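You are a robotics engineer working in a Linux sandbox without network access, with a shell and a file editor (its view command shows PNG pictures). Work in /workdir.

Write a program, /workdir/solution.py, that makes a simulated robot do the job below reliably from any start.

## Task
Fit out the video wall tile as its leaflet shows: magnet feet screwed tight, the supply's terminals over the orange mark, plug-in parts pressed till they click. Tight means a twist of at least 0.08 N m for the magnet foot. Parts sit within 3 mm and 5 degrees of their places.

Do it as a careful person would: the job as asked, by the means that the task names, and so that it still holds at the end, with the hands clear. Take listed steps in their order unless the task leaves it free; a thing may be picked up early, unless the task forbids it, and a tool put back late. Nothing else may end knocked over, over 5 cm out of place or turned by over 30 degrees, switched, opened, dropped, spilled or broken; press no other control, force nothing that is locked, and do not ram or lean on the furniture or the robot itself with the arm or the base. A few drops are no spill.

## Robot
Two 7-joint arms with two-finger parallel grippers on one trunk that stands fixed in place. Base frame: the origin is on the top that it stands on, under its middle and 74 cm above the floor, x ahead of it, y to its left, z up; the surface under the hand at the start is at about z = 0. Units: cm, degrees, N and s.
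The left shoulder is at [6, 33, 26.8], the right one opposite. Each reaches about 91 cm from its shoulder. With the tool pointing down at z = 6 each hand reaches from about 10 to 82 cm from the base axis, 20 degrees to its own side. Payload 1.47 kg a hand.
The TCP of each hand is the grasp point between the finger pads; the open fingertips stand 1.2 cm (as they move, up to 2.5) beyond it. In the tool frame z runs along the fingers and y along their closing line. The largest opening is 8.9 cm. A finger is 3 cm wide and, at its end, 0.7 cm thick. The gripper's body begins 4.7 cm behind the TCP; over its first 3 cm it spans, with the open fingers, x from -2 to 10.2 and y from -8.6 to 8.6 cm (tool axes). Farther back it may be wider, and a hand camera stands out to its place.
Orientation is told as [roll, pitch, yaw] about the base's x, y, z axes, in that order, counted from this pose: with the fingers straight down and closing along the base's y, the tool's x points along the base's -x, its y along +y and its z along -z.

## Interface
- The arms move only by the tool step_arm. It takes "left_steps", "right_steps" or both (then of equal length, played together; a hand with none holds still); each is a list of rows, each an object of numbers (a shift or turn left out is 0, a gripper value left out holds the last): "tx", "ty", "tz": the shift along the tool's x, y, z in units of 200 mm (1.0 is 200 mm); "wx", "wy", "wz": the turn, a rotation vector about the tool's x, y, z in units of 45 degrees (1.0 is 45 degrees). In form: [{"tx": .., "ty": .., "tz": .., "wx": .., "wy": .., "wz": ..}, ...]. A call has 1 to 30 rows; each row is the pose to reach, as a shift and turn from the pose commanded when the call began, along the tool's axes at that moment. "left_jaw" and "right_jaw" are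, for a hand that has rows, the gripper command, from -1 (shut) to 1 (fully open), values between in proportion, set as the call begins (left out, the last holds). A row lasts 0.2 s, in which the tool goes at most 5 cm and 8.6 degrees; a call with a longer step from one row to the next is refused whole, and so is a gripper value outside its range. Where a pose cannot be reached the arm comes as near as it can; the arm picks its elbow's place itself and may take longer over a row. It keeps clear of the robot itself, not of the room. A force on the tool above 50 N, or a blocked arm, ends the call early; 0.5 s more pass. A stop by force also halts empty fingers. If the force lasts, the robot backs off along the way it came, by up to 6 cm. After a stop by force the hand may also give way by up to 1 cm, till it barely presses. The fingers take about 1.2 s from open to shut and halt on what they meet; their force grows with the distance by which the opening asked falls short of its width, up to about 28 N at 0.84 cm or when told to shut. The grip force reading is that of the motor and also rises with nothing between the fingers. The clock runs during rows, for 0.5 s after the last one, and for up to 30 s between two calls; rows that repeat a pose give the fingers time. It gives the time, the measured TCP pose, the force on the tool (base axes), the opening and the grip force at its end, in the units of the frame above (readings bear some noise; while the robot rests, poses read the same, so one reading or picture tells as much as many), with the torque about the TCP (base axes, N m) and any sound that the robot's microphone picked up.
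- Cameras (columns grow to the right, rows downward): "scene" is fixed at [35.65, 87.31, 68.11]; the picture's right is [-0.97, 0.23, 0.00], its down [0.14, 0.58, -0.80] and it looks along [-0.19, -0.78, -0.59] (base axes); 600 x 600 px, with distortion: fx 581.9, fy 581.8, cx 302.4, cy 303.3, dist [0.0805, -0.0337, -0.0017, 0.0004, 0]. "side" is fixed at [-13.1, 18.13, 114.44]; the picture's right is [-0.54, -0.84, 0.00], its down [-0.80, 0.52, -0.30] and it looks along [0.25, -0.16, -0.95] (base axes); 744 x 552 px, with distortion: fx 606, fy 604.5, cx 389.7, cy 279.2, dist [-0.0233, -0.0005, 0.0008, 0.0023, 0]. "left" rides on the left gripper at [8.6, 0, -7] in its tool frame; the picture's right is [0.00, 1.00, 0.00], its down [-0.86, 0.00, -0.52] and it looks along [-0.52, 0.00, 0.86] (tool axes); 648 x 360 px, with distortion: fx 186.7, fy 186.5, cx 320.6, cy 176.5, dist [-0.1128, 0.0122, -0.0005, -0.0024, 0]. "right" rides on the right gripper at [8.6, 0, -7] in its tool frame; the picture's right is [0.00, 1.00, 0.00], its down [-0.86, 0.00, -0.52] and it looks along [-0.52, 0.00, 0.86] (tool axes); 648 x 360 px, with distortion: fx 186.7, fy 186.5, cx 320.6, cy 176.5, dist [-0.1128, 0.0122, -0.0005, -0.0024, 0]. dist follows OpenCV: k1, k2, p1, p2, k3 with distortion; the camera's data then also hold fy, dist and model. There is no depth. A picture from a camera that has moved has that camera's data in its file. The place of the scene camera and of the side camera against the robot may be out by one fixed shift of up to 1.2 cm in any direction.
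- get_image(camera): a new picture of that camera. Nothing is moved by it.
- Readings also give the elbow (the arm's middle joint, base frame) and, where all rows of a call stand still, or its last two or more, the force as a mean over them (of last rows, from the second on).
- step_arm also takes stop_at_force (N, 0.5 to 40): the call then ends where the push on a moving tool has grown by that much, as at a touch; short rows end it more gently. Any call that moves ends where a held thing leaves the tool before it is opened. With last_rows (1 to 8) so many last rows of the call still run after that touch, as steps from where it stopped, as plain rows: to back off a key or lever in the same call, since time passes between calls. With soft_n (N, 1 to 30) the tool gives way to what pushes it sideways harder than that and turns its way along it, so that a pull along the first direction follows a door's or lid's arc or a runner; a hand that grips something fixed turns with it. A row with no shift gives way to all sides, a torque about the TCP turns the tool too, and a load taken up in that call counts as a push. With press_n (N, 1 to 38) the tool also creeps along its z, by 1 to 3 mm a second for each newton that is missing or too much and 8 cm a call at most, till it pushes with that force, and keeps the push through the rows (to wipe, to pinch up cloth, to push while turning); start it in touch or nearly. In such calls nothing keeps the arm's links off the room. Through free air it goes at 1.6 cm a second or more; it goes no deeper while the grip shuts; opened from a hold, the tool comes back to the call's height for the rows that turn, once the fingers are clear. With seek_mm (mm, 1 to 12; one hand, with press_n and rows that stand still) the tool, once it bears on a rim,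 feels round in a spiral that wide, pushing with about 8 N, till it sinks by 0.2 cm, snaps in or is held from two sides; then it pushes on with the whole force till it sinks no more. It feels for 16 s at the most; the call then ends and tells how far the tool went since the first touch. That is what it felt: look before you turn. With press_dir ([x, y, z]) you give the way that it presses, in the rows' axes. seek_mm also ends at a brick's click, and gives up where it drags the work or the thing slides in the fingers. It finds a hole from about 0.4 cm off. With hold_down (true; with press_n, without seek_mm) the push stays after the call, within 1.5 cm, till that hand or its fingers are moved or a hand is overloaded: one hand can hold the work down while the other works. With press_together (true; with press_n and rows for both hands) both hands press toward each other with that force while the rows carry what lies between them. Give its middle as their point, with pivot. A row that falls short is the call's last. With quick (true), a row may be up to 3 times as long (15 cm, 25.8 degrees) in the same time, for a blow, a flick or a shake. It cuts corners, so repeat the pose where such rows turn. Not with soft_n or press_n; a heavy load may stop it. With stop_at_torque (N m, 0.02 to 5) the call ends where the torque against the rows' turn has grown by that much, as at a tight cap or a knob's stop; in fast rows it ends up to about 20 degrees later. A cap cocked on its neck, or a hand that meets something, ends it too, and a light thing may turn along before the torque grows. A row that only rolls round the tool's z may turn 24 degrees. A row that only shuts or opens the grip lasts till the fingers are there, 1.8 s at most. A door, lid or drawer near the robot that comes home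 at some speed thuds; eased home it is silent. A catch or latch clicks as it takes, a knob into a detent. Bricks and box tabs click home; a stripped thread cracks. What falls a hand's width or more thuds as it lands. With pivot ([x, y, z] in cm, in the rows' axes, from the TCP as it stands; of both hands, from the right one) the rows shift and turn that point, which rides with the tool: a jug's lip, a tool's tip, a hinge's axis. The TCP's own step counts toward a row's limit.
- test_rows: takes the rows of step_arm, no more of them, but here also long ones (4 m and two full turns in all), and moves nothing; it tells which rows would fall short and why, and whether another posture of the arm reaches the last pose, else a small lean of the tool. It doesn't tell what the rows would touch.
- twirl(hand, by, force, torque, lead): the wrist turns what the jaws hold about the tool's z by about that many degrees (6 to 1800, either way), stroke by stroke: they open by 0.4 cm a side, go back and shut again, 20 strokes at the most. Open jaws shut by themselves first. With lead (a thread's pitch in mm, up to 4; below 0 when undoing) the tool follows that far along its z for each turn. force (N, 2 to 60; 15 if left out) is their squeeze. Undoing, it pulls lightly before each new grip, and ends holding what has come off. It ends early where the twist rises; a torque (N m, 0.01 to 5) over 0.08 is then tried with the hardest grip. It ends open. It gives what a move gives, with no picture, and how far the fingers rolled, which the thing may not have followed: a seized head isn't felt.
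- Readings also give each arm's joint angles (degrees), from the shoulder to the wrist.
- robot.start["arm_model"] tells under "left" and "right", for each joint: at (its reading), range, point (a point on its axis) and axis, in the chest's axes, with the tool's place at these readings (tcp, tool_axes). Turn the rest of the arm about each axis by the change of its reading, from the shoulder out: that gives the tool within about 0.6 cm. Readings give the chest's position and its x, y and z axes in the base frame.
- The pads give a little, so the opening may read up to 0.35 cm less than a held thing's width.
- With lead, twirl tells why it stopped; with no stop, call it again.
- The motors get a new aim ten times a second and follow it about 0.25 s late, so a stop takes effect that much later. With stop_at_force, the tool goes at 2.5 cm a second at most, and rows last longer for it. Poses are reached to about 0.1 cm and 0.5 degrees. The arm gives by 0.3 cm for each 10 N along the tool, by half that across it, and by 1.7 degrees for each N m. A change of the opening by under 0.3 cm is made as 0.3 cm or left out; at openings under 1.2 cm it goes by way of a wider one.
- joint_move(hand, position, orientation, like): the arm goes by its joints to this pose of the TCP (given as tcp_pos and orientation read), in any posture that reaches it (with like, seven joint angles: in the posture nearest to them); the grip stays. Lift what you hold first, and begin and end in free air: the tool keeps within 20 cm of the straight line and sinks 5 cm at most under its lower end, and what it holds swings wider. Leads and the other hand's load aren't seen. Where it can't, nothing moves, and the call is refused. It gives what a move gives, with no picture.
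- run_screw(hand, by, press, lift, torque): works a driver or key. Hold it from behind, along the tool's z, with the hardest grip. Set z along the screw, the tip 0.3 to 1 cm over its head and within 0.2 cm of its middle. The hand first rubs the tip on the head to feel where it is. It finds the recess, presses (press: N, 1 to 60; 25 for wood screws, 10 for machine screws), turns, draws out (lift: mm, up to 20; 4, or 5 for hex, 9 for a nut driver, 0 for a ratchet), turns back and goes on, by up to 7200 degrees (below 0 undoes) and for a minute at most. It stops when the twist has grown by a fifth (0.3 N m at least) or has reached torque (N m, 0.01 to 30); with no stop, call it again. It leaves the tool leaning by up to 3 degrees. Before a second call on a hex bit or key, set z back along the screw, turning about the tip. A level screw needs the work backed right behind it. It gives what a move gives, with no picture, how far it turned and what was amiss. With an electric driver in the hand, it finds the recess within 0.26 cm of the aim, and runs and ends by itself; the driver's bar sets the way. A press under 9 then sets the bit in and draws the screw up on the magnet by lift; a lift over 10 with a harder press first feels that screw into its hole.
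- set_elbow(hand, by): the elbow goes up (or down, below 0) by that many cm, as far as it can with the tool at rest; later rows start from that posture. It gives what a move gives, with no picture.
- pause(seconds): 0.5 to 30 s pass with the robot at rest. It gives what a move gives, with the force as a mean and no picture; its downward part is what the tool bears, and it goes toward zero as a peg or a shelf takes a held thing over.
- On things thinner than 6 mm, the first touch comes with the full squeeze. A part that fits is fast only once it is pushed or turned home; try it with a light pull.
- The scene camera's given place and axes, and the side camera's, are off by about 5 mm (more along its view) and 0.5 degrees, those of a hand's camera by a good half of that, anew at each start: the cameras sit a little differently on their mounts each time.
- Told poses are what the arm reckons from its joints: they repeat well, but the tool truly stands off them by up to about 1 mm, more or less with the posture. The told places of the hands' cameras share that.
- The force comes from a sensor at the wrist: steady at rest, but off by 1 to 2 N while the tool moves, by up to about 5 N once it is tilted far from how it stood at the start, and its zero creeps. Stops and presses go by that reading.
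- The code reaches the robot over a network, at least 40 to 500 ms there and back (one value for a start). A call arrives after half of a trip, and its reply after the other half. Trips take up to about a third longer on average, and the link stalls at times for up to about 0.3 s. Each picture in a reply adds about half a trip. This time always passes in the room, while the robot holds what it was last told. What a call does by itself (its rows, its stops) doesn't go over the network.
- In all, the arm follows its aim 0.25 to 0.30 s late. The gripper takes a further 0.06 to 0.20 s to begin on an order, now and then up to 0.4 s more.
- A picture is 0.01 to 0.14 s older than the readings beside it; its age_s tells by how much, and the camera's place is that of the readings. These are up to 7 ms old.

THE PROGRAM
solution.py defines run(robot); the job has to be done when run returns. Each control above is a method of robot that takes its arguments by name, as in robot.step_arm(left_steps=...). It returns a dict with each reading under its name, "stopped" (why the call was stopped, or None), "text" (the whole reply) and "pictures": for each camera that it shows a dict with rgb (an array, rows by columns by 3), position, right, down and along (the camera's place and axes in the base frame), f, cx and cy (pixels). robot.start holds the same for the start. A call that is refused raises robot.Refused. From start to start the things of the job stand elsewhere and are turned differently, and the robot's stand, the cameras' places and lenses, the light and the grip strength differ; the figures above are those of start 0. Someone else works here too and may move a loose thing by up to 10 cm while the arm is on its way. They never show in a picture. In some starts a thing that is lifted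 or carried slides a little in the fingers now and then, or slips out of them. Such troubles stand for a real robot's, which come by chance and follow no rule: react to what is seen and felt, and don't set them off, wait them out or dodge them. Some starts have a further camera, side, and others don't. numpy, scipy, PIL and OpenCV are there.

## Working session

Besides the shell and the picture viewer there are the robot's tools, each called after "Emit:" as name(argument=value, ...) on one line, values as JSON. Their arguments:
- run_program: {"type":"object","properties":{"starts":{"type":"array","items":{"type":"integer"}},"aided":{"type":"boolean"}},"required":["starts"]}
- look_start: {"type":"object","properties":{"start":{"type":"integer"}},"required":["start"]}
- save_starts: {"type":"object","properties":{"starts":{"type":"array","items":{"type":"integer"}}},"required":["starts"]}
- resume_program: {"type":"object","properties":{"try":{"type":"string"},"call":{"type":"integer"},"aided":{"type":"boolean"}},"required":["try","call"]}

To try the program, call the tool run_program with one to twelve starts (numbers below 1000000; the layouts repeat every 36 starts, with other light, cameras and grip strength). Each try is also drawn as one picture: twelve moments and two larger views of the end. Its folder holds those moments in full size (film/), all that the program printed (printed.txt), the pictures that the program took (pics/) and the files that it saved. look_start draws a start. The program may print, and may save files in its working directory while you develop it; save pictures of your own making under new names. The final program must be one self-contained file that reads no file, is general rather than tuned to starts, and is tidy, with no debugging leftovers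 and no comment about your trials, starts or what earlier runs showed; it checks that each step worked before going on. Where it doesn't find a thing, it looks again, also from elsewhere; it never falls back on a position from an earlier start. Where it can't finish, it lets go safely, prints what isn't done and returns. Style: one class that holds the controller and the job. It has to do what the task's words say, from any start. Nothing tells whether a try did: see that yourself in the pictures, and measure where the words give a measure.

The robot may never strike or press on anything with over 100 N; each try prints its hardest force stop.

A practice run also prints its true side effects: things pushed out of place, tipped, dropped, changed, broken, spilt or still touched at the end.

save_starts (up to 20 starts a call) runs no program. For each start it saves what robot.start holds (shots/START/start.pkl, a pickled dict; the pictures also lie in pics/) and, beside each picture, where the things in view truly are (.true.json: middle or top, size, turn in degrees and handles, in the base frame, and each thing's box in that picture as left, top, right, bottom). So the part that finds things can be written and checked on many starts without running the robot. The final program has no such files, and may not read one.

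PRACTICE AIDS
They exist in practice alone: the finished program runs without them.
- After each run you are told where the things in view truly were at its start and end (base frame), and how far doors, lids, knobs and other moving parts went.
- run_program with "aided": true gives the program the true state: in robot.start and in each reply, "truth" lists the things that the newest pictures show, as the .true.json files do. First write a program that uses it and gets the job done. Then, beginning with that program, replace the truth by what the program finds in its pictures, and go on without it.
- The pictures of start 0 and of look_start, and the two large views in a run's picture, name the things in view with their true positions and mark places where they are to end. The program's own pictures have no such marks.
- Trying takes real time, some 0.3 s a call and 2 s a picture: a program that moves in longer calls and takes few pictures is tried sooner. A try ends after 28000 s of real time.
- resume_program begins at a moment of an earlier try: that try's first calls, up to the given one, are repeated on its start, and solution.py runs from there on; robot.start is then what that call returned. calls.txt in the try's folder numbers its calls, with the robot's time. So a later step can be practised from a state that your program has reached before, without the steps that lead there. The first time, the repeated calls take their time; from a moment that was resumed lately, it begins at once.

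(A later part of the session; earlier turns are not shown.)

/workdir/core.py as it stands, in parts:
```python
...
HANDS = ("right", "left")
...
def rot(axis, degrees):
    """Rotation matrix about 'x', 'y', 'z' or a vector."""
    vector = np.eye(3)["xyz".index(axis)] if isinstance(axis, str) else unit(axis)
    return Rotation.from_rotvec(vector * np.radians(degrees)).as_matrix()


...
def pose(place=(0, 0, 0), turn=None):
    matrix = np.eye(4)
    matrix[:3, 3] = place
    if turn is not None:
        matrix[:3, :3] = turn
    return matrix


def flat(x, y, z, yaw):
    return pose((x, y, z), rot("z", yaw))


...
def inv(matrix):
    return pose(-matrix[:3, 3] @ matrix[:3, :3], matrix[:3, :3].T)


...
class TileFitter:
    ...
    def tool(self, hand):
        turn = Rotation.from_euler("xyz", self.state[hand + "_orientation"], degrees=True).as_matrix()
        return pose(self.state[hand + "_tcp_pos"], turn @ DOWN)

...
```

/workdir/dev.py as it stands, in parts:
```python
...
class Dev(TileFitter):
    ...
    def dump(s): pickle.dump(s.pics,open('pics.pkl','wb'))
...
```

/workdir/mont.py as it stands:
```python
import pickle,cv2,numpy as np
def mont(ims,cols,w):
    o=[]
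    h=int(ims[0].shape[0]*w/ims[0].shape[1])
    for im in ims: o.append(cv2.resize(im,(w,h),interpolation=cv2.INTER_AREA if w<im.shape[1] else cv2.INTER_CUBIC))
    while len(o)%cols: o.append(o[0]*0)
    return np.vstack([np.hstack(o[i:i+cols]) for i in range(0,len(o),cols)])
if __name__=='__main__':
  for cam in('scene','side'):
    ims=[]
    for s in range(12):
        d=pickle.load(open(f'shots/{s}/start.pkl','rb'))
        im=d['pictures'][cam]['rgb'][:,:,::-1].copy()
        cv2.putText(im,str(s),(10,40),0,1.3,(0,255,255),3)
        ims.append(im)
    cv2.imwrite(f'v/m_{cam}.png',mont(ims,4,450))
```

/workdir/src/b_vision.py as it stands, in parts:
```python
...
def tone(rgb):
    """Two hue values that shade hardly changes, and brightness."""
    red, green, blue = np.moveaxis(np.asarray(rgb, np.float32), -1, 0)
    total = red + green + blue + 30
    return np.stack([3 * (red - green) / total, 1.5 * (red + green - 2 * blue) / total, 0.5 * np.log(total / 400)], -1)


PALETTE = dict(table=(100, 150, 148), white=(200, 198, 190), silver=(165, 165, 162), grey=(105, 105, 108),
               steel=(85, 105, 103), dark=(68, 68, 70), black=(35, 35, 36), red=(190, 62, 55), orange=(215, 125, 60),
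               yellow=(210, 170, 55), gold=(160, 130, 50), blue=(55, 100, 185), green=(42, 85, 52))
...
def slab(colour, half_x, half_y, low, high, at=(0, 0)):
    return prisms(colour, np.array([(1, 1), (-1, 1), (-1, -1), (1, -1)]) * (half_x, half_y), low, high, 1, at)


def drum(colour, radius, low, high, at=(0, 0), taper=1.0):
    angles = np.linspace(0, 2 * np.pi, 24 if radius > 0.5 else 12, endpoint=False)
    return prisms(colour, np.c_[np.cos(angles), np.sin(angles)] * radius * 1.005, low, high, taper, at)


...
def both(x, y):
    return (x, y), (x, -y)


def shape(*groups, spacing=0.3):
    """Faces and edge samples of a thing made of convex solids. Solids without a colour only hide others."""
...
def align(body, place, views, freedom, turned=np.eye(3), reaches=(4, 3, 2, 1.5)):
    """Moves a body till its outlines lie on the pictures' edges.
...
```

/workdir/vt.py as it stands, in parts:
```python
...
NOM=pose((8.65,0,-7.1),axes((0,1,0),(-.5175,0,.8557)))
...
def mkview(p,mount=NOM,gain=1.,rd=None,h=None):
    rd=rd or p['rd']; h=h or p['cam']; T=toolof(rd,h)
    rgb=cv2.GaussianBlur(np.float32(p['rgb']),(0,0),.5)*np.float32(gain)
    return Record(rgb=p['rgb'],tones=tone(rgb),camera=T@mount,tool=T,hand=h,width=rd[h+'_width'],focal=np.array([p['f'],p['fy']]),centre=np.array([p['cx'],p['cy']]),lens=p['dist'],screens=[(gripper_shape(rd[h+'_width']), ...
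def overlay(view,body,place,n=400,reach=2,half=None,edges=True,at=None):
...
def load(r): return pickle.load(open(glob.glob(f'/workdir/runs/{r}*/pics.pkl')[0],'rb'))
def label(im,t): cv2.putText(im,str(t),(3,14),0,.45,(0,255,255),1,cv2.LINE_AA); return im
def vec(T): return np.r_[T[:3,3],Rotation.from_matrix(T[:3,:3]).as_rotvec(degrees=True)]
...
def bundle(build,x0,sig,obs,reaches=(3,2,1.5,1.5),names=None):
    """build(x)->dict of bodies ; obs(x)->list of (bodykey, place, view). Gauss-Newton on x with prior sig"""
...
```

View /workdir/v/a.png

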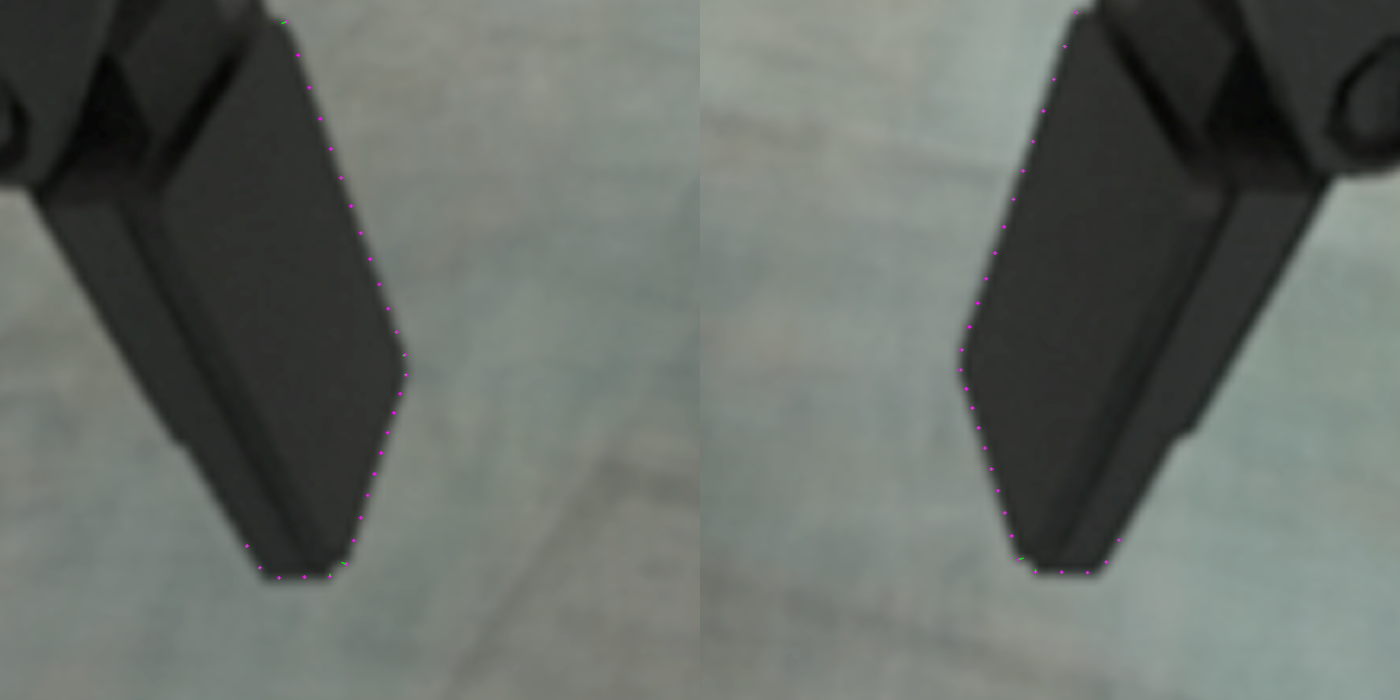

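```bash
cd /workdir && sed -i 's/0.5 \* np.log(total \/ 400)\]/np.sqrt(total \/ 400)]/' src/b_vision.py && python3 t1.py && cat > t2.py <<'E'
from vt import *
P=load('005'); Q=load('010')
PADS=shape(slab('black',1.44,.365,-2.95,1.05,both(0,4.845)),slab(None, 1.55, 0.4, -3.2, .5, both(0, 5.5)),slab(None, 1.7, 3.2, -7, -2.5, both(0, 7.7)))
mount={};gain={}
for h in HANDS:
    S=[p for p in P if p['cam']==h]
    v=mkview(dict(S[0],rgb=np.mean([p['rgb'] for p in S],0).astype(np.uint8)),NOM,1.1); v.screens=[]
    G,s=align(PADS,v.tool,[v],(.3,.3,.3,.1,.1,.3),v.tool[:3,:3],reaches=(7,5,3,2,1.5))
    mount[h]=inv(G)@v.camera; print(h,vec(inv(NOM)@mount[h]),s)
    px=np.vstack([p['rgb'][20:190,150:500].reshape(-1,3) for p in S]); t=tone(px); m=(t[:,0]<-.15)&(t[:,1]>-.4)&(t[:,1]<.1)
    gain[h]=np.array(PALETTE['table'])/np.median(px[m],0); print(gain[h])
pickle.dump((mount,gain),open('v/cal0.pkl','wb'))
V=lambda *ps:[mkview(p,mount[p['cam']],gain[p['cam']]) for p in ps]
LIE=lambda x,y,a,r: flat(x,y,r,a)@pose(turn=rot('x',90))
K=dict(
cover=(V(P[4],P[5],Q[15]),lambda x,y,a:flat(x,y,0,a),(27.8,-31.1,-95),dict(a=6.45,b=2.9),lambda d:shape(slab('yellow',d.a,d.b,0,3))),
inlet=(V(P[6],P[7]),lambda x,y,a:flat(x,y,0,a),(39.2,-37.2,0),dict(r=1.3,z=.8,t=2.8,r1=.95,r2=.5),lambda d:shape(drum('blue',.85,0,d.z),drum('blue',d.r,d.z,d.t-.02),drum('dark',d.r1,d.t-.02,d.t-.01),drum('blue',d.r2,d.t-.01,d.t))),
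outlet=(V(P[8],P[9],Q[20]),lambda x,y,a:flat(x,y,0,a),(40,-26.7,0),dict(r=1.3,z=.8,t=2.8,r1=.95,r2=.5),lambda d:shape(drum('white',.85,0,d.z),drum('white',d.r,d.z,d.t-.02),drum('dark',d.r1,d.t-.02,d.t-.01),drum('white',d.r2,d.t-.01,d.t))),
card=(V(P[10],P[11],Q[10]),lambda x,y,a:flat(x,y,0,a),(38.5,-48.6,37),dict(a=3.4,b=1.8,z0=.5,z1=.7,ha=1.5,hb=1.5,ht=1.5,cx=2.4,ca=.5,cb=.6,cz=.85),lambda d:shape(slab('blue',d.a,d.b,d.z0,d.z1),slab('silver',d.ha,d.hb,d.z1,d.ht),slab('dark',d.ca,d.cb,d.z1,d.cz,((d.cx,0),(-d.cx,0))))),
board=(V(P[12],P[13]),lambda x,y,a:flat(x,y,0,a),(60.3,-36.9,-52),dict(a=5.4,b=2.3,z0=.5,z1=.7,ha=3.3,hb=1.6,ht=1.3,cx=4.5,ca=.7,cb=1.8,cz=1.7,sa=2.4,sb=.2,sy=1),lambda d:shape(slab('green',d.a,d.b,d.z0,d.z1),slab('dark',d.ha,d.hb,d.z1,d.ht),slab('black',d.sa,d.sb,d.ht,d.ht+.01,both(0,d.sy)),slab('white',d.ca,d.cb,d.z1,d.cz,((d.cx,0),(-d.cx,0))))),
lock=(V(P[14],P[15]),lambda x,y,a:LIE(x,y,a,.8)@pose((0,0,-1.05)),(46,33.7,191),dict(a=2.7,z=.8,t=2.1,ta=1.2,tb=.45),lambda d:shape(slab('red',d.a,.8,d.z,d.t),slab('silver',d.ta,d.tb,0,d.z))),
handle=(V(P[16],P[17]),lambda x,y,a:LIE(x,y,a,.7)@pose((0,0,-2.1)),(34.1,34.1,-15),dict(a=5.2,z=.8,z2=3,t=4.2,lx=4.4,la=.8,pa=.5,pb=.45),lambda d:shape(slab('orange',d.a,.7,d.z2,d.t),slab('orange',d.la,.7,d.z,d.z2,((d.lx,0),(-d.lx,0))),slab('silver',d.pa,d.pb,0,d.z,((4.4,0),(-4.4,0))))),
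foot=(V(P[18],P[19],Q[0]),lambda x,y,a:flat(x,y,0,a),(29.8,23,0),dict(r=1,z=.7,t=2.3,r1=.75),lambda d:shape(drum('steel',.22,0,d.z),drum('steel',.98,d.z,d.t-.03),drum('silver',d.r,d.t-.03,d.t-.01),drum('dark',d.r1,d.t-.01,d.t))),
pin=(V(P[21]),lambda x,y,a:LIE(x,y,a,.65)@pose((0,0,-1.45)),(17.2,34.8,144),dict(s=.3,z=.8,r=.65,z2=2,t=2.9,k=.35),lambda d:shape(drum('gold',d.s,0,d.z),drum('gold',d.r,d.z,d.z2),drum('gold',d.r,d.z2,d.t,taper=d.k))),
)
ims=[]
for name,(vs,pl,x0,D,b) in K.items():
    B=lambda x:{0:b(Record(**dict(zip(D,x[3:]))))}
    x=bundle(B,np.r_[x0,list(D.values())],[.15,.15,2]+[.15]*len(D),lambda x:[(0,pl(*x[:3]),v) for v in vs],reaches=(4,3,2,1.5))
    print(name,x[:3]-x0,{k:round(float(a),2) for k,a in zip(D,x[3:])})
    ims+=[label(overlay(v,B(x)[0],pl(*x[:3]),320),name) for v in vs]
cv2.imwrite('v/a.png',mont(ims,6,320))
E
python3 t2.py
```

```text
median res 0.355 support 0.89
[-0.12  0.02  0.3  -0.1  -0.09  0.2  31.5  -3.99  0.05]
{'bu': 10.06, 'bv': 10.05, 'br': 0.21, 'pu': 10.67, 'pv': 5.25, 'ph': 0.87, 'pr': 0.25, 'hu': 6.95, 'hv': 4.37, 'hh': 0.51, 'wu': 1.39, 'wa': 2.12, 'wb': 5.24, 'wz': 2.99, 'sa': 1.61, 'sb': 0.2, 'sv': 3.98, 'ou': -5.21, 'ov': -6.11, 'oa': 1.93, 'ob': 0.63, 'oz': 2.43, 'cu': -10.2, 'cv': 4.6, 'ch': 1.52, 'cr': 0.91, 'lu': -0.03, 'lv': 10.15, 'la': 1.25, 'lb': 0.51}
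[0.03 0.02 0.11] [31.5  -3.99  0.02]
median res 0.129 support 1.0
[1.45 1.06 4.47 0.75 4.  ]
right [-0.14  0.03  0.28 -0.02 -0.06  0.16] 0.9992325385509434
[1.28 1.3  1.32]
left [-0.13  0.27  0.41 -0.03 -0.06  0.26] 0.9605599374281798
[1.52 1.58 1.63]
median res 0.236 support 0.96
cover [-0.03 -0.03  0.3 ] {'a': 6.47, 'b': 2.93}
median res 0.199 support 0.96
inlet [ 0.02  0.03 -0.12] {'r': 1.29, 'z': 0.82, 't': 2.79, 'r1': 0.89, 'r2': 0.51}
median res 0.172 support 0.93
outlet [-0.05  0.01 -0.21] {'r': 1.31, 'z': 0.88, 't': 2.9, 'r1': 0.92, 'r2': 0.48}
median res 0.28 support 0.96
card [-0.06 -0.03 -0.16] {'a': 3.39, 'b': 1.8, 'z0': 0.59, 'z1': 0.71, 'ha': 1.56, 'hb': 1.5, 'ht': 1.57, 'cx': 2.48, 'ca': 0.53, 'cb': 0.66, 'cz': 0.75}
median res 0.319 support 0.91
board [-0.05 -0.05 -0.48] {'a': 5.37, 'b': 2.21, 'z0': 0.72, 'z1': 1.07, 'ha': 3.3, 'hb': 1.74, 'ht': 1.36, 'cx': 4.59, 'ca': 0.7, 'cb': 1.74, 'cz': 1.8, 'sa': 2.44, 'sb': 0.17, 'sy': 1.19}
median res 0.257 support 0.96
lock [0.01 0.04 0.17] {'a': 2.63, 'z': 0.8, 't': 2.07, 'ta': 1.23, 'tb': 0.6}
median res 0.478 support 0.86
handle [ 0.05 -0.05 -0.56] {'a': 5.04, 'z': 0.8, 'z2': 2.76, 't': 4.15, 'lx': 4.44, 'la': 0.61, 'pa': 0.51, 'pb': 0.48}
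median res 0.263 support 0.92
foot [-0.01 -0.01 -0.45] {'r': 0.98, 'z': 0.75, 't': 2.31, 'r1': 0.68}
median res 0.143 support 0.99
pin [ 0.04  0.04 -0.59] {'s': 0.25, 'z': 0.79, 'r': 0.6, 'z2': 2.11, 't': 2.9, 'k': 0.43}
```

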